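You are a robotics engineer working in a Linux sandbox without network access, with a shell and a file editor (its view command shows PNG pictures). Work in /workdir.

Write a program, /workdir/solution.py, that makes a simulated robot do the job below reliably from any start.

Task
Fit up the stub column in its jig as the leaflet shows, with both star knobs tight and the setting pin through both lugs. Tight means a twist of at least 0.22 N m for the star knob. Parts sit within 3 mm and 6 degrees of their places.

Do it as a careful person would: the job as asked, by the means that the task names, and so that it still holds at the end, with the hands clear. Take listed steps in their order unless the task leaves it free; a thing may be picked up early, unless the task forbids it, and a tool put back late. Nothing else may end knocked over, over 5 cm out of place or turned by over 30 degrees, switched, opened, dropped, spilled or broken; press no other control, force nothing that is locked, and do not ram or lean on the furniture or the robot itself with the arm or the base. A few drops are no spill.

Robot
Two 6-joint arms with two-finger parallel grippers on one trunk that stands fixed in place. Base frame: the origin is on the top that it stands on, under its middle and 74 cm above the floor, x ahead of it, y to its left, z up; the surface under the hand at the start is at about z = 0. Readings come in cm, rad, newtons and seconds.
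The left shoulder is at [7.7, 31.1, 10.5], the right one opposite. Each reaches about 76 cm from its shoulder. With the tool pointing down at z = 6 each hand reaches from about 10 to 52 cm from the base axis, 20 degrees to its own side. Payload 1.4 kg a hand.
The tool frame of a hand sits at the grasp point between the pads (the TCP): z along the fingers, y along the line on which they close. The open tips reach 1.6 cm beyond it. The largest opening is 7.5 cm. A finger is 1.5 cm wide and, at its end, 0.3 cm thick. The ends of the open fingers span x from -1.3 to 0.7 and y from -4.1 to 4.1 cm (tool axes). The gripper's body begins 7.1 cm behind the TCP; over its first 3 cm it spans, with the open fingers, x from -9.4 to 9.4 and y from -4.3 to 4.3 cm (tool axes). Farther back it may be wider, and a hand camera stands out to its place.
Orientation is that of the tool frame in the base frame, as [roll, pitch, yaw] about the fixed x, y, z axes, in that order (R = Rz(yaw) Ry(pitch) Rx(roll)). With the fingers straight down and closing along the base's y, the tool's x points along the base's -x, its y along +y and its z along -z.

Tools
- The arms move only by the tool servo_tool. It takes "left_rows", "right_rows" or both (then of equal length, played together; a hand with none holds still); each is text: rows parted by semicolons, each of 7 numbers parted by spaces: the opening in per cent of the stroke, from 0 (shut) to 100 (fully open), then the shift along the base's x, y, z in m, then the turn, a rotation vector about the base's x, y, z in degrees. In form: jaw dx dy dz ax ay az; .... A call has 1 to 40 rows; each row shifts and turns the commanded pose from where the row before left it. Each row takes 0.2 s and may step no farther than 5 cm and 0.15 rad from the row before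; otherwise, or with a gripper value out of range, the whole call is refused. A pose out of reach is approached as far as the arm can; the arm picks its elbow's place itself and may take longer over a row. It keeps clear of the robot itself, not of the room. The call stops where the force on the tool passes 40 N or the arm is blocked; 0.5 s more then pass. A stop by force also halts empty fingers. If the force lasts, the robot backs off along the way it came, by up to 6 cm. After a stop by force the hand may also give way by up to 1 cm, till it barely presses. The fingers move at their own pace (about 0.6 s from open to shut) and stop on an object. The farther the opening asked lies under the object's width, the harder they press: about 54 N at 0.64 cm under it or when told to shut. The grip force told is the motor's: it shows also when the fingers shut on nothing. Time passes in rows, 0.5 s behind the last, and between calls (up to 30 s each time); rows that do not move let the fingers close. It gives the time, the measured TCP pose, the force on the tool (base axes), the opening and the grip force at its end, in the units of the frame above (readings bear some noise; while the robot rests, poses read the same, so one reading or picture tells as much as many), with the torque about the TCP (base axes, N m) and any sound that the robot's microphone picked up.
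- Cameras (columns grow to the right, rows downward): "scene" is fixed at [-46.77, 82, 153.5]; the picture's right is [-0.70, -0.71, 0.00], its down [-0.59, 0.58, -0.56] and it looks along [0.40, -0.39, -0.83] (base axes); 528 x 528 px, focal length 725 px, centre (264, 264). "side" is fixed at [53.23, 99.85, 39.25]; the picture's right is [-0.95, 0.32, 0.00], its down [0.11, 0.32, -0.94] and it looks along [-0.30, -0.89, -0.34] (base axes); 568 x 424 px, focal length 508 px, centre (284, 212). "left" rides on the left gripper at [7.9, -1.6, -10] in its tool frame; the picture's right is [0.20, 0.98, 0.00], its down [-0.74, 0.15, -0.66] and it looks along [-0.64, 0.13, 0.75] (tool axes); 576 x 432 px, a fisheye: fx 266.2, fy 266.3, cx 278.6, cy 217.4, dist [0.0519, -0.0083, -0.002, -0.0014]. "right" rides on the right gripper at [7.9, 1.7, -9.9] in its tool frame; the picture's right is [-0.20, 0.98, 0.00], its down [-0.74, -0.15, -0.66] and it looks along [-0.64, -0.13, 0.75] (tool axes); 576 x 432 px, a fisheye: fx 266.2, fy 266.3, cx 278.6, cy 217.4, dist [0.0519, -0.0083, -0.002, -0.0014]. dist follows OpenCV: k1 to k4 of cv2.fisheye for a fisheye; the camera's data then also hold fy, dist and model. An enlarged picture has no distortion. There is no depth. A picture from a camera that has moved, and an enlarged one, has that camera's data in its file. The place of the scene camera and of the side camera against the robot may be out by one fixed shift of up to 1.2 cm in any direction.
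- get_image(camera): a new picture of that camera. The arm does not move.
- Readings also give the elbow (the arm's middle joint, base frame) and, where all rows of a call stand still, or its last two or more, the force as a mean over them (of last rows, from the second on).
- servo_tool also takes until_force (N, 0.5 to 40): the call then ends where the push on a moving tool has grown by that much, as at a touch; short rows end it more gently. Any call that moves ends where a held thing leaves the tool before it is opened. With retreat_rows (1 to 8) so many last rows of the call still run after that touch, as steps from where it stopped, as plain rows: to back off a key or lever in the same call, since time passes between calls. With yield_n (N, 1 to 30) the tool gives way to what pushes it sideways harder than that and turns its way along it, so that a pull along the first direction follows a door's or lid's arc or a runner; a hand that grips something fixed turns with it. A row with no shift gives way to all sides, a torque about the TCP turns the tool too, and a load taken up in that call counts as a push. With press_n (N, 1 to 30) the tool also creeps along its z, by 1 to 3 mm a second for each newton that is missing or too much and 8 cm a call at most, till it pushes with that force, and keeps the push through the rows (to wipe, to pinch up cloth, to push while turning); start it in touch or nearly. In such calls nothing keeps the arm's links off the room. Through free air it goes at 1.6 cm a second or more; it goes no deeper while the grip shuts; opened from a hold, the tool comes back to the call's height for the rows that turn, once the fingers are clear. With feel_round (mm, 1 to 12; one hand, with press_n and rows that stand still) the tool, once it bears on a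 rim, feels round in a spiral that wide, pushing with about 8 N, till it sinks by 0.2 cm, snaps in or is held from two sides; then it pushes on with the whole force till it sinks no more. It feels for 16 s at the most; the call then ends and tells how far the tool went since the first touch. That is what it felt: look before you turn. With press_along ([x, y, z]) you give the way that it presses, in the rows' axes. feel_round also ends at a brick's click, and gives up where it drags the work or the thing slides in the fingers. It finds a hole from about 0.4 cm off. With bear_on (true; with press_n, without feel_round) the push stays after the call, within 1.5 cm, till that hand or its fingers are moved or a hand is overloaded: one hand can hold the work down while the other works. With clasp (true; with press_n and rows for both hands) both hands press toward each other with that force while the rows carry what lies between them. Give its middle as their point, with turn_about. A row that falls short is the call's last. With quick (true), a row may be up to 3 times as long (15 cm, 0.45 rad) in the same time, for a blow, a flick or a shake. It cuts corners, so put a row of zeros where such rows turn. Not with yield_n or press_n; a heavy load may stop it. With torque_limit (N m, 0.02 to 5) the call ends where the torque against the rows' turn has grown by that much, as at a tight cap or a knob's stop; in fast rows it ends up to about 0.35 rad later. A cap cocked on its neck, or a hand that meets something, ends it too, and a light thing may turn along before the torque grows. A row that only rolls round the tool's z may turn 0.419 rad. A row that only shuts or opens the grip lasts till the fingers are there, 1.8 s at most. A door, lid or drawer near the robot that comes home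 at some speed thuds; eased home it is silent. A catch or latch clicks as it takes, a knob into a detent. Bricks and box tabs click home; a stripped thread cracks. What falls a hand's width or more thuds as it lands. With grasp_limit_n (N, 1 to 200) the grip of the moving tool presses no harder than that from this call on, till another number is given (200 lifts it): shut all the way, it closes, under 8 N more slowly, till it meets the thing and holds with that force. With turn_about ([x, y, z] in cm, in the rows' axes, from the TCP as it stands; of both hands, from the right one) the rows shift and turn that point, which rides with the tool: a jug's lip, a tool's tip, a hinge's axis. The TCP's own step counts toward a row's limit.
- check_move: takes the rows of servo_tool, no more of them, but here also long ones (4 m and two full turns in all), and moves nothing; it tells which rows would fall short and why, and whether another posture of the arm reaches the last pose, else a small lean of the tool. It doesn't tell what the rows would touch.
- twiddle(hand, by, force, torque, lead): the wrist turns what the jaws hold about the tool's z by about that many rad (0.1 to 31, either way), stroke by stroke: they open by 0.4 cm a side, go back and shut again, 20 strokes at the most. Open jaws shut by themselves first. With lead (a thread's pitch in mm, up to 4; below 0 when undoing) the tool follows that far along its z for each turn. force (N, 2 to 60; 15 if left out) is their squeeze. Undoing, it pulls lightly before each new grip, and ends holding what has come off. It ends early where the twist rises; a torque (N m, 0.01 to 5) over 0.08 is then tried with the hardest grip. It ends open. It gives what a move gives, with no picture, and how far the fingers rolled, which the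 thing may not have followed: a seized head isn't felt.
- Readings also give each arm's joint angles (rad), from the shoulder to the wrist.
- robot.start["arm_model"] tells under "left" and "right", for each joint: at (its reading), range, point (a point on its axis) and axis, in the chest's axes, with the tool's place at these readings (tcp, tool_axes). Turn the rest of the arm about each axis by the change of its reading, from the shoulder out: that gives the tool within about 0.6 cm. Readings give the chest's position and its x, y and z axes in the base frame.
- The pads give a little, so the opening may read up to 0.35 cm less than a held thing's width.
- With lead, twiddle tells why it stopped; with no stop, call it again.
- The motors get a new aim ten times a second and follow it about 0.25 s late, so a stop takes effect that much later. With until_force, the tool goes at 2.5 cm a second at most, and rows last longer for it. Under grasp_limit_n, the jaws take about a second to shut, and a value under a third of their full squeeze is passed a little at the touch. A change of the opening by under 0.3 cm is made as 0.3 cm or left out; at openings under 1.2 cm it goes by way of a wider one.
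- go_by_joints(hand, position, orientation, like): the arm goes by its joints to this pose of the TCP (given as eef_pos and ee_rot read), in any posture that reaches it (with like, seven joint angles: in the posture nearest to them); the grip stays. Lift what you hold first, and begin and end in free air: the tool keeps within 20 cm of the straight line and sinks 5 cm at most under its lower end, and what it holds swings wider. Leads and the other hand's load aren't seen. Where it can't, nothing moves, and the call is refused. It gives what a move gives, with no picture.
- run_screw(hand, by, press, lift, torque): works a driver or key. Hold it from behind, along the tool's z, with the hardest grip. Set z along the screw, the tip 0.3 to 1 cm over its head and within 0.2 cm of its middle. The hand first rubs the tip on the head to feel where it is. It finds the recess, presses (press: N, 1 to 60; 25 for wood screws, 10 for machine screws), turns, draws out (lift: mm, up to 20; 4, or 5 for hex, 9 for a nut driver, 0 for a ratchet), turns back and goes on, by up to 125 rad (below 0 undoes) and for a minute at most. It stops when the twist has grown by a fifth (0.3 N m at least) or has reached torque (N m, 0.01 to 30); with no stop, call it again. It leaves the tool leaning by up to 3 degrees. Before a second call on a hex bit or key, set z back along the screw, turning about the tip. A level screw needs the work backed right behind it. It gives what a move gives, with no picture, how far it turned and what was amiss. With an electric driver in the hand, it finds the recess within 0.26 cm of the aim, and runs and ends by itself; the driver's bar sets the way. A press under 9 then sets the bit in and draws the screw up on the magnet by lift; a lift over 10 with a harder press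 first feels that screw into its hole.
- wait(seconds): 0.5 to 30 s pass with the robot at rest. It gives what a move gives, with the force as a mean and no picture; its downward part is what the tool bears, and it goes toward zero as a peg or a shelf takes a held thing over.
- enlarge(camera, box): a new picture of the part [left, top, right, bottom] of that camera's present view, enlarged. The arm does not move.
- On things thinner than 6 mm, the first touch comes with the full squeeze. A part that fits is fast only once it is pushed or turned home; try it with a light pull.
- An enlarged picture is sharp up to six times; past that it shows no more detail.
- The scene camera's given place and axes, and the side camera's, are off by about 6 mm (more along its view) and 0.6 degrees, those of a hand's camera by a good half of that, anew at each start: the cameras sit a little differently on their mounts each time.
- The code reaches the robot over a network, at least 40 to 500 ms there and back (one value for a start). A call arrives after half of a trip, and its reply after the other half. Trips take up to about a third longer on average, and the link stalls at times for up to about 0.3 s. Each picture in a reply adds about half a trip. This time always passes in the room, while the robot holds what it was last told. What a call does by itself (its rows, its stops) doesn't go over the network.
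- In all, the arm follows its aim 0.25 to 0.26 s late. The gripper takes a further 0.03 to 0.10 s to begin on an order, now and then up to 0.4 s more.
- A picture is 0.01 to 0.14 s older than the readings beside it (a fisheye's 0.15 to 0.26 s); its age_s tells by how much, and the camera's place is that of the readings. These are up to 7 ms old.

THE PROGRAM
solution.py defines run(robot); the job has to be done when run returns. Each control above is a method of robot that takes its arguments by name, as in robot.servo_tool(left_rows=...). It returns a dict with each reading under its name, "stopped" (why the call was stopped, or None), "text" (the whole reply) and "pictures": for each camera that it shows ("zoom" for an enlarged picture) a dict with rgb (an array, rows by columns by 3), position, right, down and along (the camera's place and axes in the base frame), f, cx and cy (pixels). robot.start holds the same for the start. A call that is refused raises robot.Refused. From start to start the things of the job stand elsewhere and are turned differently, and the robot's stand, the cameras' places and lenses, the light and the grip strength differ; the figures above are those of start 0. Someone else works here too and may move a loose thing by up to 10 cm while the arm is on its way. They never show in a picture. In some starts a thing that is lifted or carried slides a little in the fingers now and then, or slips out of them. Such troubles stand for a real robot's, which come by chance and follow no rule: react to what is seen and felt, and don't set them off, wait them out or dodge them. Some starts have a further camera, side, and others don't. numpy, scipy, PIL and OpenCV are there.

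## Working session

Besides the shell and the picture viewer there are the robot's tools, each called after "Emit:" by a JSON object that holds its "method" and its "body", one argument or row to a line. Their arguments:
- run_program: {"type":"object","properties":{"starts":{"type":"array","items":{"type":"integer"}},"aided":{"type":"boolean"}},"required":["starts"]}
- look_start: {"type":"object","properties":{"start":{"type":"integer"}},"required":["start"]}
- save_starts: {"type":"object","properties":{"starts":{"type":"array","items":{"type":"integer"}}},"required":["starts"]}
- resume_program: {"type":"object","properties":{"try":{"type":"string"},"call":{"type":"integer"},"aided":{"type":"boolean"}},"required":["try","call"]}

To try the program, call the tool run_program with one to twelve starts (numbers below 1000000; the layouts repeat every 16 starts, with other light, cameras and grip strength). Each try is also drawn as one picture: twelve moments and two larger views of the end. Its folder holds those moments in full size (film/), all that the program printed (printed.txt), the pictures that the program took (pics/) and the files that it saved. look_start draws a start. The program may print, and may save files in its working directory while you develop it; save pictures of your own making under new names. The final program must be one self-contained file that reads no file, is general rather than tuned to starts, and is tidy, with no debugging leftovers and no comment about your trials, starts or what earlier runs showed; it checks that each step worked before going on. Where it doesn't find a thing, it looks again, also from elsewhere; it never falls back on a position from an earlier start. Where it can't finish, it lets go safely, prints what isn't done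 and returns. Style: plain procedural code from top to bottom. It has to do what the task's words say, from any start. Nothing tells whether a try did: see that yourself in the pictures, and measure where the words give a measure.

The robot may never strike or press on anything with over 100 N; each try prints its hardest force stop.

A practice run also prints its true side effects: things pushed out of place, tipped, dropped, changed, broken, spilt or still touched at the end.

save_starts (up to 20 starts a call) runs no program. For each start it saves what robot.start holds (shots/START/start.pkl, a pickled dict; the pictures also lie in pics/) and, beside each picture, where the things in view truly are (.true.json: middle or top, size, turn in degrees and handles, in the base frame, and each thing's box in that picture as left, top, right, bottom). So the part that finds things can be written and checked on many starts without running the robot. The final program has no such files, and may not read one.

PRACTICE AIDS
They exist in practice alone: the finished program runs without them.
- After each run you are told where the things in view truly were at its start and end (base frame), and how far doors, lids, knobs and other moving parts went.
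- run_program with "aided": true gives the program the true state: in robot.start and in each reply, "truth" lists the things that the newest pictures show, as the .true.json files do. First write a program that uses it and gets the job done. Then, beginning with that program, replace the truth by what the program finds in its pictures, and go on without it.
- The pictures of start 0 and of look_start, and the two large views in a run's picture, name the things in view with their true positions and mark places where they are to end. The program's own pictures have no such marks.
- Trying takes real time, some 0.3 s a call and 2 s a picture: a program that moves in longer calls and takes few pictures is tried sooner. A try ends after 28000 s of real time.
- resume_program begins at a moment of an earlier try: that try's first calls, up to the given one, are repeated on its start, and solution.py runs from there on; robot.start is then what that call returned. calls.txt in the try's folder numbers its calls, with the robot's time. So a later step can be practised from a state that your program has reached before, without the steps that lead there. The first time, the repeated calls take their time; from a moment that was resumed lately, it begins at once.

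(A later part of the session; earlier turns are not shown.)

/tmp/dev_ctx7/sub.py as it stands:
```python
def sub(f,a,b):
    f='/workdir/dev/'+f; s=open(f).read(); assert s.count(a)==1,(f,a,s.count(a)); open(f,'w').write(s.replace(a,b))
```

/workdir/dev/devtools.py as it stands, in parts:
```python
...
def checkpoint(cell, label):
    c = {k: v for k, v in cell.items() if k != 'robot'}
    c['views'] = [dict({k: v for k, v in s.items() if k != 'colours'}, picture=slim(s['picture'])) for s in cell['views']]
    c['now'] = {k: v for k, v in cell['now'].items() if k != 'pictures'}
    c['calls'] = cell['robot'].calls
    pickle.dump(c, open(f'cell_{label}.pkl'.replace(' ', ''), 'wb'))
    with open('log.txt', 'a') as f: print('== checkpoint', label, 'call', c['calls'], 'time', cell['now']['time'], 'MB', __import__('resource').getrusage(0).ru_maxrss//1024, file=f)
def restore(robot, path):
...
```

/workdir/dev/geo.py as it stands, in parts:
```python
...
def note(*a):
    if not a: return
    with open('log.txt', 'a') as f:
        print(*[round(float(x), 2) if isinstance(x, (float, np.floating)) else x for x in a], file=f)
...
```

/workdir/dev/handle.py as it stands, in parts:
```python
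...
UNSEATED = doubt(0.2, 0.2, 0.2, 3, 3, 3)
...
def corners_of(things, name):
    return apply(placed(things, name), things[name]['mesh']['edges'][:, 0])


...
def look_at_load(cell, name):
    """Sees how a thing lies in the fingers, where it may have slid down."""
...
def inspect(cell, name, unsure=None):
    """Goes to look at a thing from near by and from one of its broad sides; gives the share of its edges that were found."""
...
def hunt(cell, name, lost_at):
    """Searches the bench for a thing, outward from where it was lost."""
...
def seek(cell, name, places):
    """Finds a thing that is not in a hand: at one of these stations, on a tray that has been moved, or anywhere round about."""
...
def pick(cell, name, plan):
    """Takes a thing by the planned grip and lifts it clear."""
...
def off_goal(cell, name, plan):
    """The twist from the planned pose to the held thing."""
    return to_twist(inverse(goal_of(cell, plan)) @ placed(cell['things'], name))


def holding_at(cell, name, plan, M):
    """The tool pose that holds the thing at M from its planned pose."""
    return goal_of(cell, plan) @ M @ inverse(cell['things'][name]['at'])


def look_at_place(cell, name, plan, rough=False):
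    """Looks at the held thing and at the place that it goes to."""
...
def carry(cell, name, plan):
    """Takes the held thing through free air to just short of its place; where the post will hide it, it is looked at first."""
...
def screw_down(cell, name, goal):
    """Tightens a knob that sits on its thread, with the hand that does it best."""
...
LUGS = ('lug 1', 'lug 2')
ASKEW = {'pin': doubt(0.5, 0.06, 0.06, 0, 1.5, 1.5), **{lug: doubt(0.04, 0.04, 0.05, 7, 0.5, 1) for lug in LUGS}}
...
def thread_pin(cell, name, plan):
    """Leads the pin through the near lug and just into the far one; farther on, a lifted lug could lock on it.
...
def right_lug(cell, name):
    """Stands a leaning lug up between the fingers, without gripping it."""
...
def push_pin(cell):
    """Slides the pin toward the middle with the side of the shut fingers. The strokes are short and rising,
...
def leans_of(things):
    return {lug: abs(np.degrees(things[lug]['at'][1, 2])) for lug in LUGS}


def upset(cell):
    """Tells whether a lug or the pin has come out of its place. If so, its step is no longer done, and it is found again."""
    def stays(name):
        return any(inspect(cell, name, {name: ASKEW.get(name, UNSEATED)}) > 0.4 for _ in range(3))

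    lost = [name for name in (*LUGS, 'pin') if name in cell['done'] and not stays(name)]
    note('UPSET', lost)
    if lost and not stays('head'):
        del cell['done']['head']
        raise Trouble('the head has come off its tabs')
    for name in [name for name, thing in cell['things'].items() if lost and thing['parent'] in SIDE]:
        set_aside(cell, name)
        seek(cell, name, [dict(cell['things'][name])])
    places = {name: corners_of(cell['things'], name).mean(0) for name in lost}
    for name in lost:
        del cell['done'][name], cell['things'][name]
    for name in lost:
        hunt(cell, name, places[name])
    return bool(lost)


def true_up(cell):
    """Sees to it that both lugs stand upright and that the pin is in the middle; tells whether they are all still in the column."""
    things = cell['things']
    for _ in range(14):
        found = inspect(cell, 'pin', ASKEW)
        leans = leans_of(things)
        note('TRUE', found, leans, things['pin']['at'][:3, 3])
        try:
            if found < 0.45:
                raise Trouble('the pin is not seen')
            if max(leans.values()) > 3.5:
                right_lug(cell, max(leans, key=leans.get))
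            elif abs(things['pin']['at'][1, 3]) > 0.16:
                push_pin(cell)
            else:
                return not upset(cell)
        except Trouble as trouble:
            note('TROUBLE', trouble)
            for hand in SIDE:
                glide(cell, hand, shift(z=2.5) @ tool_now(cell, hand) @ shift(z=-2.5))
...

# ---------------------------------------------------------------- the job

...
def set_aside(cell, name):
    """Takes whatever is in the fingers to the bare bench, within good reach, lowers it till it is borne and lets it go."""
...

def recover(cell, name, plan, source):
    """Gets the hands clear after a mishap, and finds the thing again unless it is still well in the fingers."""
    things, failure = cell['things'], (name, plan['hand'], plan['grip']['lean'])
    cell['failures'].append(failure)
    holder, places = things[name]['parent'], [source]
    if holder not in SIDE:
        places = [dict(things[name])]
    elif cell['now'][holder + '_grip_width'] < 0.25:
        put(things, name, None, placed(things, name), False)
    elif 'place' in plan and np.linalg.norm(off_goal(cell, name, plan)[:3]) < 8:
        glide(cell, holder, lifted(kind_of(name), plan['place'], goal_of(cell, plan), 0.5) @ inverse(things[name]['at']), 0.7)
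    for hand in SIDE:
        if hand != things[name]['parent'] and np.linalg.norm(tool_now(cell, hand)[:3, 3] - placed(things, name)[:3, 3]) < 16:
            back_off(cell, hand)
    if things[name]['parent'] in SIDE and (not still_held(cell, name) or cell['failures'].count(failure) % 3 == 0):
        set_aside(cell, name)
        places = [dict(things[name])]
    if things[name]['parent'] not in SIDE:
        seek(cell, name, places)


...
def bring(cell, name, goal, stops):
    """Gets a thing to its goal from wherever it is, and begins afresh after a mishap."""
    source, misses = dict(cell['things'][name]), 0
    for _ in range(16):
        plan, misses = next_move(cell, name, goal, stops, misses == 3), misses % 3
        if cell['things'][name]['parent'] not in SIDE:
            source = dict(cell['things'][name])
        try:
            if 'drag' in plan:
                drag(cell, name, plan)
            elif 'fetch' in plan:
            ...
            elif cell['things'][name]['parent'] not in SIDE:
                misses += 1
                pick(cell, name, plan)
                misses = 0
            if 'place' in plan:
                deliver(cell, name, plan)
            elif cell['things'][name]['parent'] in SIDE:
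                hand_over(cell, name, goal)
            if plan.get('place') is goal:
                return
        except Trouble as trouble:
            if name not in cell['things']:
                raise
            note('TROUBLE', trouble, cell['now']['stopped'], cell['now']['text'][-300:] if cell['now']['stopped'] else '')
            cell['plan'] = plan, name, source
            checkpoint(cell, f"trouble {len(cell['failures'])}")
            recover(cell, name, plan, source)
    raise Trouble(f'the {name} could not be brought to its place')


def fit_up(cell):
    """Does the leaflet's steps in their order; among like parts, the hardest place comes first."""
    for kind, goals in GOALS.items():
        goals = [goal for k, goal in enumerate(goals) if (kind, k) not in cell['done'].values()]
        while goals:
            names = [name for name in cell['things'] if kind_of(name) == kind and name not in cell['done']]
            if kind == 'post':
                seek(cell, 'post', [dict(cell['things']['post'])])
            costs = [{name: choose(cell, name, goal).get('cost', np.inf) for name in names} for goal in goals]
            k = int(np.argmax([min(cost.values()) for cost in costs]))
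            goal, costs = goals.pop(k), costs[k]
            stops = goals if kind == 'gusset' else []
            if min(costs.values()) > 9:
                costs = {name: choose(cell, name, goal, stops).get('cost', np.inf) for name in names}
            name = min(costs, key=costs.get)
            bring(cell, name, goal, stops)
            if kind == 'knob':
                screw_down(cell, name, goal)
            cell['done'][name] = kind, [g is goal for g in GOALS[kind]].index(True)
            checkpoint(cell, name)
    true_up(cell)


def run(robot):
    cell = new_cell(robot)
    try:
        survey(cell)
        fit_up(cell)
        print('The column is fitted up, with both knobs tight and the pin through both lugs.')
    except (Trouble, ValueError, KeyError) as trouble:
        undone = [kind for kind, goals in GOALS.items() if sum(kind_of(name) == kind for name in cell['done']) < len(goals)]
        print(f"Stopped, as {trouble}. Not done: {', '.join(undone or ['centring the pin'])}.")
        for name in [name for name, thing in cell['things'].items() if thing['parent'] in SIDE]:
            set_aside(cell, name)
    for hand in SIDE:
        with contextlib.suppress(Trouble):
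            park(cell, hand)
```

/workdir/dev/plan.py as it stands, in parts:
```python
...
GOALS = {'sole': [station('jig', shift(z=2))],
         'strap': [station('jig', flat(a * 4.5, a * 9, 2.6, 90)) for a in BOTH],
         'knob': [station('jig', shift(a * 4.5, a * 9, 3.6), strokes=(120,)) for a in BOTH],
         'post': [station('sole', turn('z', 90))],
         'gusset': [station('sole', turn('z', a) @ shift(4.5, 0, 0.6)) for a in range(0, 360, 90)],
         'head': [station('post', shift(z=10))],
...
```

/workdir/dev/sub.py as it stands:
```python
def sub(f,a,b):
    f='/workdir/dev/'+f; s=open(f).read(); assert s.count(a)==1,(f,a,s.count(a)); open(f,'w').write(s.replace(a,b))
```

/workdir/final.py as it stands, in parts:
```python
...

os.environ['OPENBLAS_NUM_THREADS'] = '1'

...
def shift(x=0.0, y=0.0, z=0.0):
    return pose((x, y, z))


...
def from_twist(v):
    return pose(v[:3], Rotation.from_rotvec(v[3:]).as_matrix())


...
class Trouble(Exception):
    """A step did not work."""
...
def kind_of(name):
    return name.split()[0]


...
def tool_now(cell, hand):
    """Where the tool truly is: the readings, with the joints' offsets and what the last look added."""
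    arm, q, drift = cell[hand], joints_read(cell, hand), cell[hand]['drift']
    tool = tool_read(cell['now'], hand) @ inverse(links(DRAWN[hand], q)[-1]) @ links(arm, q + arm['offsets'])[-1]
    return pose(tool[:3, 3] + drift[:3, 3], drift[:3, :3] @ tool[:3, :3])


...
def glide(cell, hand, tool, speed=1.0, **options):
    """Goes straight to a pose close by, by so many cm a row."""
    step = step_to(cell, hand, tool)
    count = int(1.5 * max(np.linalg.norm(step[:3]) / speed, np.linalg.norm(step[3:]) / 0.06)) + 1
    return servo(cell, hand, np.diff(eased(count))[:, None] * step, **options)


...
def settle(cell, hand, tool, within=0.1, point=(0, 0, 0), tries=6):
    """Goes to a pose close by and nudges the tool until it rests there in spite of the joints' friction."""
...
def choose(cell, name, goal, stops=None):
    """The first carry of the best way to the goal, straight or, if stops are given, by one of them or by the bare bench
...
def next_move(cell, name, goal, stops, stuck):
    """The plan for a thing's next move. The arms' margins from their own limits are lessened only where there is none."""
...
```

```bash
cd /workdir/dev; cat > /tmp/e3.py <<'E'
import sys; sys.path.insert(0,'/workdir/dev')
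from sub import sub
s=open('handle.py').read()
a=s.index('def upset('); b=s.index('# ---------------------------------------------------------------- the job')
s=s[:a]+'''def upset(cell):
    """Tells whether a lug or the pin has come out of its place. If so, it is found again and its step is no longer done;
    a pin that is still held, or still in a lug, is laid aside."""
    things = cell['things']

    def stays(name):
        return any(inspect(cell, name, {name: ASKEW.get(name, UNSEATED)}) > 0.4 for _ in range(3))

    lost = {name: corners_of(things, name).mean(0) for name in (*LUGS, 'pin') if name in cell['done'] and not stays(name)}
    note('UPSET', lost)
    if not lost:
        return False
    for name in (*lost, 'pin'):
        cell['done'].pop(name, None)
    if not stays('head'):
        del cell['done']['head']
        raise Trouble('the head has come off its tabs')
    for name in lost:
        del things[name]
    for name in lost:
        hunt(cell, name, lost[name])
    if things['pin']['parent'] == 'head':
        pick(cell, 'pin', next_move(cell, 'pin', GOALS['pin'][0], None, False))
    if things['pin']['parent'] in SIDE:
        set_aside(cell, 'pin')
        seek(cell, 'pin', [dict(things['pin'])])
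    return True


def true_up(cell):
    """Sees to it that both lugs stand upright and that the pin is in the middle; tells whether all three are still in the column."""
    things = cell['things']
    for attempt in range(14):
        found = inspect(cell, 'pin', ASKEW)
        leans = leans_of(things)
        note('TRUE', found, leans, things['pin']['at'][:3, 3])
        if (found < 0.45 or attempt % 4 == 3) and upset(cell):
            return False
        if found < 0.45:
            continue
        try:
            if max(leans.values()) > 3.5:
                right_lug(cell, max(leans, key=leans.get))
            elif abs(things['pin']['at'][1, 3]) > 0.16:
                push_pin(cell)
            else:
                return True
        except Trouble as trouble:
            note('TROUBLE', trouble)
            for hand in SIDE:
                glide(cell, hand, shift(z=2.5) @ tool_now(cell, hand) @ shift(z=-2.5))
    raise Trouble('the pin is not seen in the middle of two upright lugs')


'''+s[b:]
a=s.index('def fit_up('); b=s.index('def run(')
s=s[:a]+'''def steps_left(cell):
    """The kinds of part that are not all fitted, in the leaflet's order, each with its empty places."""
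    left = {kind: [goal for k, goal in enumerate(goals) if (kind, k) not in cell['done'].values()] for kind, goals in GOALS.items()}
    return {kind: goals for kind, goals in left.items() if goals}


def fit_up(cell):
    """Does the leaflet's steps in their order; among like parts, the hardest place comes first."""
    for _ in range(24):
        kind, goals = next(iter(steps_left(cell).items()))
        if kind == 'post':
            seek(cell, 'post', [dict(cell['things']['post'])])
        if kind == 'pin' and upset(cell):
            continue
        names = [name for name in cell['things'] if kind_of(name) == kind and name not in cell['done']]
        costs = [{name: choose(cell, name, goal).get('cost', np.inf) for name in names} for goal in goals]
        k = int(np.argmax([min(cost.values()) for cost in costs]))
        goal, costs = goals.pop(k), costs[k]
        stops = goals if kind == 'gusset' else []
        if min(costs.values()) > 9:
            costs = {name: choose(cell, name, goal, stops).get('cost', np.inf) for name in names}
        name = min(costs, key=costs.get)
        if not bring(cell, name, goal, stops):
            continue
        if kind == 'knob':
            screw_down(cell, name, goal)
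        cell['done'][name] = kind, [g is goal for g in GOALS[kind]].index(True)
        checkpoint(cell, name)
        if kind == 'pin' and true_up(cell):
            return
    raise Trouble('parts keep coming out of their places')


'''+s[b:]
open('handle.py','w').write(s)
sub('handle.py','''    """Gets a thing to its goal from wherever it is, and begins afresh after a mishap."""''','''    """Gets a thing to its goal from wherever it is, and begins afresh after a mishap.
    Gives False where the mishap has undone an earlier step."""''')
sub('handle.py','''            if plan.get('place') is goal:
                return
''','''            if plan.get('place') is goal:
                return True
''')
sub('handle.py','''            recover(cell, name, plan, source)
    raise''','''            recover(cell, name, plan, source)
            if name == 'pin' and upset(cell):
                return False
    raise''')
sub('handle.py','''        undone = [kind for kind, goals in GOALS.items() if sum(kind_of(name) == kind for name in cell['done']) < len(goals)]
        print(f"Stopped, as {trouble}. Not done: {', '.join(undone or ['centring the pin'])}.")''','''        print(f"Stopped, as {trouble}. Not done: {', '.join(steps_left(cell) or ['centring the pin'])}.")''')
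E
python /tmp/e3.py
cat > pins.py <<'E'
import os; os.environ["OPENBLAS_NUM_THREADS"]="1"
import sys; sys.path.insert(0,'/workdir/dev')
from handle import *
from devtools import *
import traceback
def run(robot):
    cell=restore(robot,'/workdir/runs/045_start419/cell_lug1.pkl' if 0 else PATH)
    plan,name=cell['plan'][:2]; plan['place']=GOALS['pin'][0]; hand=plan['hand']; rng=np.random.default_rng(1)
    try:
        for k in range(6):
            note('== TRIAL',k)
            try:
                thread_pin(cell,name,plan)
                off=off_goal(cell,name,plan)
                for x in np.linspace(off[0],-7.6,8)[1:]:
                    off=off_goal(cell,name,plan); aim=np.r_[x,0,0,0,0,0]; limit=np.array([9,.08,.08,.007,.007,.007])
                    glide(cell,hand,holding_at(cell,name,plan,from_twist(off+np.clip(aim-off,-limit,limit))),0.3); look_at_place(cell,name,plan)
            except Trouble as t: note('TROUBLE',t)
            glide(cell,hand,holding_at(cell,name,plan,shift(-8.2+rng.normal()*.2,rng.normal()*.4,.6+rng.normal()*.3)))
            look_at_place(cell,name,plan,rough=True); look_at_load(cell,name)
        fit_up(cell)
    except Exception as e:
        note(traceback.format_exc()); checkpoint(cell,'fail'); print('FAIL',repr(e))
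E
ls ../runs/045_start419/*.pkl ../runs/045_start421/*.pkl | grep -i 'pin\|lug'; grep 'checkpoint \(lug\|carried pin\)' ../runs/045_start419/log.txt | head -4;  grep 'checkpoint \(lug\|carried pin\)' ../runs/045_start421/log.txt | head -4
```

```text
../runs/045_start419/cell_carriedlug1.pkl
../runs/045_start419/cell_carriedlug2.pkl
../runs/045_start419/cell_carriedpin.pkl
../runs/045_start419/cell_lug1.pkl
../runs/045_start419/cell_lug2.pkl
../runs/045_start421/cell_carriedlug1.pkl
../runs/045_start421/cell_carriedlug2.pkl
../runs/045_start421/cell_carriedpin.pkl
../runs/045_start421/cell_lug1.pkl
../runs/045_start421/cell_lug2.pkl
== checkpoint lug 2 call 1380 time 2395.8 MB 420
== checkpoint lug 1 call 1510 time 2572.9 MB 420
== checkpoint carried pin call 1547 time 2624.6 MB 420
== checkpoint carried pin call 1623 time 2716.2 MB 420
== checkpoint lug 2 call 1287 time 2225.3 MB 417
== checkpoint lug 1 call 1359 time 2320.3 MB 417
== checkpoint carried pin call 1392 time 2367.3 MB 417
== checkpoint carried pin call 1554 time 2604.1 MB 417
```

```bash
cd /workdir/dev; cat > pins.py <<'E'
import os; os.environ["OPENBLAS_NUM_THREADS"]="1"
import sys; sys.path.insert(0,'/workdir/dev')
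from handle import *
from devtools import *
import traceback
PATH,TRIALS,KNOCK='/workdir/runs/045_start419/cell_lug1.pkl',5,0
def run(robot):
    cell=restore(robot,PATH); rng=np.random.default_rng(1); name='pin'
    try:
        note('upset',upset(cell))
        plan=next_move(cell,name,GOALS['pin'][0],[],False); hand=plan['hand']
        pick(cell,name,plan); carry(cell,name,plan)
        for k in range(TRIALS):
            note('== TRIAL',k)
            try:
                thread_pin(cell,name,plan)
                off=off_goal(cell,name,plan)
                for x in np.linspace(off[0],-7.6,7)[1:]:
                    off=off_goal(cell,name,plan); aim=np.r_[x,0,0,0,0,0]; limit=np.array([9,.1,.1,.007,.007,.007])
                    glide(cell,hand,holding_at(cell,name,plan,from_twist(off+np.clip(aim-off,-limit,limit))),0.3); look_at_place(cell,name,plan)
            except Trouble as t: note('TROUBLE',t)
            glide(cell,hand,holding_at(cell,name,plan,shift(-8.2+rng.normal()*.2,rng.normal()*.4,.6+rng.normal()*.3)))
            look_at_place(cell,name,plan,rough=True); look_at_load(cell,name)
        if KNOCK:
            settle(cell,hand,holding_at(cell,name,plan,shift(-7.3,0,KNOCK)))
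            glide(cell,hand,holding_at(cell,name,plan,shift(-3.3,0,KNOCK)),0.3)
            glide(cell,hand,holding_at(cell,name,plan,shift(-8,0,KNOCK)),0.3)
        fit_up(cell)
    except Exception as e:
        note(traceback.format_exc()); checkpoint(cell,'fail'); print('FAIL',repr(e))
E
cp pins.py ../solution.py
```

```text
(no output)
```

Emit:
{"method": "resume_program", "body": {
  "try": "045_start419",
  "call": 1510
}}

```text
start 419: the program ran to its end; ended at 3833 s after 982 calls; force stops 0; side effects: none; picture: runs/046_start419/film.png
truly, at the start (base frame, cm): sole plate middle [34.5, 53.1, 2.3], turned -90.0 degrees; slotted head plate middle [47.5, 53.1, 2.3], turned -90.0 degrees; square post middle [46.9, 72.7, 5.3], turned -36.0 degrees; stiffener gusset middle [15.4, -0.5, 4.7], turned -159.0 degrees; stiffener gusset middle [17.2, -5.2, 4.7], turned -159.0 degrees; stiffener gusset middle [19.0, -9.8, 4.7], turned -159.0 degrees; stiffener gusset middle [20.8, -14.5, 4.7], turned -159.0 degrees; fork lug middle [23.2, 2.6, 3.9], turned -159.0 degrees; fork lug middle [25.0, -2.1, 3.9], turned -159.0 degrees; setting pin middle [27.9, -9.6, 3.4], turned -69.0 degrees; clamp strap middle [48.6, 36.0, 0.5], turned 29.0 degrees; clamp strap middle [21.4, 64.4, 0.5], turned 6.0 degrees; star knob middle [37.5, 7.1, 1.2], turned 161.0 degrees; star knob middle [50.0, 4.8, 1.2], turned 136.0 degrees; stub column leaflet middle [66.1, 28.7, 13.3], turned -91.0 degrees; plate rest middle [39.7, 53.1, 1.0], turned -90.0 degrees
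truly, at the end (base frame, cm): sole plate middle [32.0, 25.0, 2.3], turned -90.0 degrees; slotted head plate middle [32.0, 25.0, 12.3], turned 91.0 degrees; square post middle [32.0, 25.0, 7.3], turned -89.0 degrees; stiffener gusset middle [27.6, 25.0, 5.3], turned -179.0 degrees; stiffener gusset middle [32.0, 29.5, 5.3], turned 91.0 degrees; stiffener gusset middle [36.5, 25.0, 5.3], turned 1.0 degrees; stiffener gusset middle [32.0, 20.5, 5.3], turned -90.0 degrees; fork lug middle [30.4, 25.0, 14.5], turned -89.0 degrees; fork lug middle [33.6, 25.1, 14.5], turned -89.0 degrees; setting pin middle [32.1, 25.1, 15.1], turned 90.0 degrees; clamp strap middle [27.5, 16.1, 3.1], turned -90.0 degrees; clamp strap middle [36.6, 33.9, 3.1], turned 90.0 degrees; star knob middle [36.5, 34.0, 4.8], turned -82.0 degrees; star knob middle [27.5, 16.0, 4.8], turned -143.0 degrees; plate rest middle [39.7, 53.1, 1.0], turned -90.0 degrees; gusset holder middle [22.0, -6.0, 1.6], turned -69.0 degrees
```

```bash
cd /workdir; grep -nE "== TRIAL|^ *pin|TROUBLE|UPSET|SLID" runs/046_start419/log.txt | head -80
```

```text
9:UPSET {}
54:== TRIAL 0
55:  pin [-9.16  0.59  0.05 -0.15  0.44  0.21] [-3.07  0.62 -0.01]
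60:  pin [-7.23 -0.12 -0.08  0.02 -0.59 -0.06] [-1.13 -0.14 -0.02]
64:  pin [-6.82 -0.01  0.08 -0.16  0.18  0.29] [-0.72  0.01  0.07]
68:  pin [-6.62  0.04 -0.05  0.03  0.28 -0.08] [-0.51  0.03 -0.07]
72:  pin [-6.3   0.03 -0.19 -0.24 -0.98 -0.41] [-0.21  0.04 -0.18]
76:  pin [-5.87 -0.07  0.29  0.14  1.46  0.54] [ 0.23 -0.03  0.18]
80:  pin [-5.71 -0.11  0.29 -0.07  1.81  0.63] [ 0.36 -0.05  0.12]
85:  pin [-5.21  0.09  0.41 -0.06  0.57  0.74] [0.87 0.16 0.34]
89:  pin [-4.28  0.07  0.19  0.22 -0.68 -0.5 ] [1.79 0.04 0.21]
93:  pin [-3.91  0.05  0.22  0.19  0.41  0.44] [2.17 0.1  0.16]
97:  pin [-3.35  0.05  0.21 -0.24 -0.    0.44] [2.73 0.1  0.18]
101:  pin [-2.73  0.06  0.21 -0.22 -0.23  0.44] [3.36 0.13 0.15]
105:  pin [-2.39  0.02  0.18  0.22  0.11 -0.35] [3.7  0.03 0.1 ]
109:  pin [-2.03  0.05  0.14  0.3  -0.04 -0.48] [4.05 0.05 0.07]
144:== TRIAL 1
145:  pin [-8.16  0.58  0.73  0.35  0.38  0.46] [-2.06  0.6   0.73]
162:  pin [-7.23 -0.07 -0.11  0.08  1.97 -0.78] [-1.15 -0.14 -0.25]
166:  pin [-6.98  0.13  0.08  0.09 -2.28  0.97] [-0.89  0.2   0.26]
171:  pin [-6.83 -0.14 -0.18 -0.38 -1.68 -0.24] [-0.73 -0.12 -0.12]
176:SLID pin [-0.11 -0.    0.08  1.25  4.47  1.4 ]
177:  pin [-6.58 -0.28 -0.22 -0.44  5.95 -1.56] [-0.51 -0.42 -0.67]
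181:  pin [-6.59  0.11  0.01 -0.09 -2.35  0.7 ] [-0.52  0.16  0.18]
186:SLID pin [ 0.12  0.01 -0.14 -0.97 -3.81 -1.61]
187:  pin [-6.84 -0.01  0.26 -0.07 -1.91  1.25] [-0.76  0.11  0.38]
191:  pin [-6.82  0.2   0.    0.3   0.89 -0.56] [-0.74  0.17 -0.1 ]
195:  pin [-6.56 -0.2  -0.   -0.64 -1.3  -0.06] [-0.46 -0.2   0.07]
200:  pin [-6.8   0.01  0.34 -0.1  -0.81  0.7 ] [-0.71  0.09  0.37]
205:SLID pin [-0.13 -0.03  0.16  0.36  4.02  1.95]
206:  pin [-6.88 -0.22 -0.56  0.84  5.05 -1.67] [-0.83 -0.34 -1.  ]
210:  pin [-6.72 -0.03  0.1  -0.43 -1.89  0.3 ] [-0.64  0.01  0.23]
215:SLID pin [ 0.11  0.01 -0.12 -0.98 -2.72 -0.94]
216:  pin [-6.98  0.03  0.05  0.28 -1.05  0.92] [-0.9   0.11  0.11]
220:  pin [-6.74 -0.04  0.1  -0.12  0.13  0.12] [-0.65 -0.02  0.05]
225:  pin [-6.4   0.25  0.2   0.34  0.02 -0.02] [-0.32  0.26  0.18]
229:  pin [-6.52 -0.05  0.19 -0.07  0.22 -0.  ] [-0.43 -0.03  0.14]
234:SLID pin [-0.17 -0.04  0.21  0.69  5.5   2.72]
235:  pin [-6.2  -0.5  -0.66  0.73  5.54 -2.68] [-0.14 -0.69 -1.13]
240:SLID pin [ 0.21  0.02 -0.23 -1.38 -5.32 -2.26]
241:TROUBLE the pin does not find the hole
258:== TRIAL 2
259:  pin [-8.26  0.25  0.79 -0.44 -0.64  0.53] [-2.16  0.31  0.81]
276:  pin [-7.34 -0.01  0.05 -0.    0.09  0.29] [-1.25  0.03  0.  ]
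281:  pin [-7.25  0.12 -0.15  0.38 -0.23 -0.07] [-1.18  0.13 -0.16]
285:  pin [-6.98  0.05 -0.   -0.38  0.22  0.15] [-0.91  0.08 -0.05]
289:  pin [-6.69  0.03  0.03 -0.35 -0.18 -0.09] [-0.58  0.03  0.01]
293:  pin [-6.39  0.02  0.11  0.25  0.32 -0.07] [-0.31  0.03  0.06]
297:  pin [-6.01  0.18  0.14  0.09 -1.35  0.94] [0.1  0.27 0.23]
301:  pin [-6.53 -0.22 -0.11  0.13  0.92 -1.05] [-0.43 -0.3  -0.21]
306:  pin [-6.79 -0.01 -0.05 -0.32 -0.24  0.42] [-0.7   0.03 -0.05]
310:  pin [-6.75  0.12  0.01  0.12  1.    0.08] [-0.68  0.14 -0.09]
314:  pin [-6.3   0.08  0.1   0.18  0.08  0.  ] [-0.21  0.1   0.07]
318:  pin [-6.21  0.03 -0.13  0.15 -0.31  0.25] [-0.13  0.05 -0.11]
322:  pin [-5.81  0.06 -0.03 -0.28  0.11 -0.19] [ 0.3   0.06 -0.06]
326:  pin [-5.44  0.05  0.04  0.15 -0.64 -0.61] [0.64 0.01 0.07]
330:  pin [-4.85  0.05  0.22  0.12 -1.01  0.01] [1.25 0.06 0.28]
334:  pin [-4.37 -0.06  0.21  0.21 -0.19  0.82] [1.71 0.02 0.19]
338:  pin [-3.8   0.01  0.11 -0.23 -0.39  0.4 ] [2.32 0.06 0.11]
342:  pin [-3.26  0.09  0.12  0.26  0.11  0.12] [2.85 0.11 0.09]
346:  pin [-2.86  0.03  0.06  0.1   0.71  0.16] [3.24 0.04 0.  ]
350:  pin [-2.35  0.06  0.04  0.02 -0.21 -0.09] [3.76 0.04 0.06]
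354:  pin [-2.04  0.14  0.04 -0.03 -0.85 -0.28] [4.05 0.1  0.12]
389:== TRIAL 3
390:  pin [-8.47  0.13  0.69 -0.13  0.24  0.6 ] [-2.37  0.19  0.65]
403:  pin [-7.25 -0.03  0.02 -0.36 -0.02 -0.22] [-1.14 -0.06  0.02]
407:  pin [-6.96  0.04  0.09  0.04  0.11 -0.01] [-0.85  0.03  0.09]
411:  pin [-6.62  0.37  0.19  0.34 -1.36  0.79] [-0.51  0.43  0.3 ]
415:  pin [-6.81 -0.09 -0.14 -0.07  1.89  0.15] [-0.72 -0.08 -0.29]
419:  pin [-6.65 -0.02  0.05  0.12  0.04  0.01] [-0.55 -0.02  0.05]
423:  pin [-6.37  0.31 -0.07  0.04 -0.94 -0.2 ] [-0.28  0.29  0.02]
428:  pin [-6.57 -0.09  0.14 -0.19 -0.45  0.76] [-0.46 -0.04  0.18]
432:  pin [-6.32 -0.   -0.23  0.32  0.72 -1.07] [-0.2  -0.09 -0.29]
436:  pin [-6.67  0.01  0.17 -0.16 -1.22  0.97] [-0.56  0.08  0.27]
440:  pin [-6.85  0.05 -0.1   0.1   1.45 -0.71] [-0.72 -0.01 -0.21]
444:  pin [-6.62  0.07  0.13  0.45 -1.63  0.58] [-0.51  0.1   0.26]
448:  pin [-6.95  0.1  -0.07 -0.19  2.01 -0.42] [-0.87  0.06 -0.22]
452:  pin [-6.75 -0.2  -0.06 -0.15 -0.82  0.09] [-0.64 -0.2   0.01]
456:  pin [-6.92  0.09 -0.1  -0.03 -0.18 -0.23] [-0.82  0.07 -0.08]
461:  pin [-6.74 -0.07  0.11 -0.1  -1.41  1.06] [-0.64  0.01  0.23]
```

```bash
cd /workdir; cat dev/pins.py; cat dev/full.py; wc -l dev/*.py final.py; ls runs | tail -20
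```

```text
import os; os.environ["OPENBLAS_NUM_THREADS"]="1"
import sys; sys.path.insert(0,'/workdir/dev')
from handle import *
from devtools import *
import traceback
PATH,TRIALS,KNOCK='/workdir/runs/045_start419/cell_lug1.pkl',5,0
def run(robot):
    cell=restore(robot,PATH); rng=np.random.default_rng(1); name='pin'
    try:
        note('upset',upset(cell))
        plan=next_move(cell,name,GOALS['pin'][0],[],False); hand=plan['hand']
        pick(cell,name,plan); carry(cell,name,plan)
        for k in range(TRIALS):
            note('== TRIAL',k)
            try:
                thread_pin(cell,name,plan)
                off=off_goal(cell,name,plan)
                for x in np.linspace(off[0],-7.6,7)[1:]:
                    off=off_goal(cell,name,plan); aim=np.r_[x,0,0,0,0,0]; limit=np.array([9,.1,.1,.007,.007,.007])
                    glide(cell,hand,holding_at(cell,name,plan,from_twist(off+np.clip(aim-off,-limit,limit))),0.3); look_at_place(cell,name,plan)
            except Trouble as t: note('TROUBLE',t)
            glide(cell,hand,holding_at(cell,name,plan,shift(-8.2+rng.normal()*.2,rng.normal()*.4,.6+rng.normal()*.3)))
            look_at_place(cell,name,plan,rough=True); look_at_load(cell,name)
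        if KNOCK:
            settle(cell,hand,holding_at(cell,name,plan,shift(-7.3,0,KNOCK)))
            glide(cell,hand,holding_at(cell,name,plan,shift(-3.3,0,KNOCK)),0.3)
            glide(cell,hand,holding_at(cell,name,plan,shift(-8,0,KNOCK)),0.3)
        fit_up(cell)
    except Exception as e:
        note(traceback.format_exc()); checkpoint(cell,'fail'); print('FAIL',repr(e))
import os; os.environ["OPENBLAS_NUM_THREADS"]="1"
import sys; sys.path.insert(0,'/workdir/dev')
from handle import *
from devtools import *
import traceback
def run(robot):
    cell=new_cell(Counted(robot))
    try:
        survey(cell)
        checkpoint(cell,'survey')
        fit_up(cell)
    except Exception as e:
        note(traceback.format_exc()); checkpoint(cell,'fail'); print('FAIL',repr(e))
   313 dev/arm.py
    55 dev/base.py
    28 dev/build.py
    21 dev/c_fit.py
    31 dev/c_model.py
     8 dev/dbg.py
    37 dev/devtools.py
    17 dev/drawb.py
    16 dev/drawl.py
    38 dev/drops.py
   164 dev/find.py
    13 dev/full.py
   214 dev/geo.py
  1110 dev/handle.py
    67 dev/kin.py
    11 dev/m.py
    52 dev/m_fing.py
    71 dev/m_fing2.py
    30 dev/m_hold.py
    29 dev/m_jig.py
    42 dev/m_more.py
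    18 dev/m_rest.py
    19 dev/m_sole.py
    87 dev/meas.py
   118 dev/parts.py
    30 dev/pins.py
   329 dev/plan.py
    17 dev/rp.py
    96 dev/see.py
     2 dev/sub.py
    17 dev/t1.py
    20 dev/t2.py
    15 dev/t3.py
    39 dev/t4.py
     7 dev/t5.py
    15 dev/t6.py
     9 dev/t7.py
   217 dev/track.py
    26 dev/why.py
  2503 final.py
  5951 total
043_start315
043_start317
043_start334
044_start400
044_start402
044_start404
044_start408
044_start409
044_start410
044_start412
044_start415
045_start417
045_start419
045_start421
045_start422
045_start423
045_start427
045_start429
045_start430
046_start419
```

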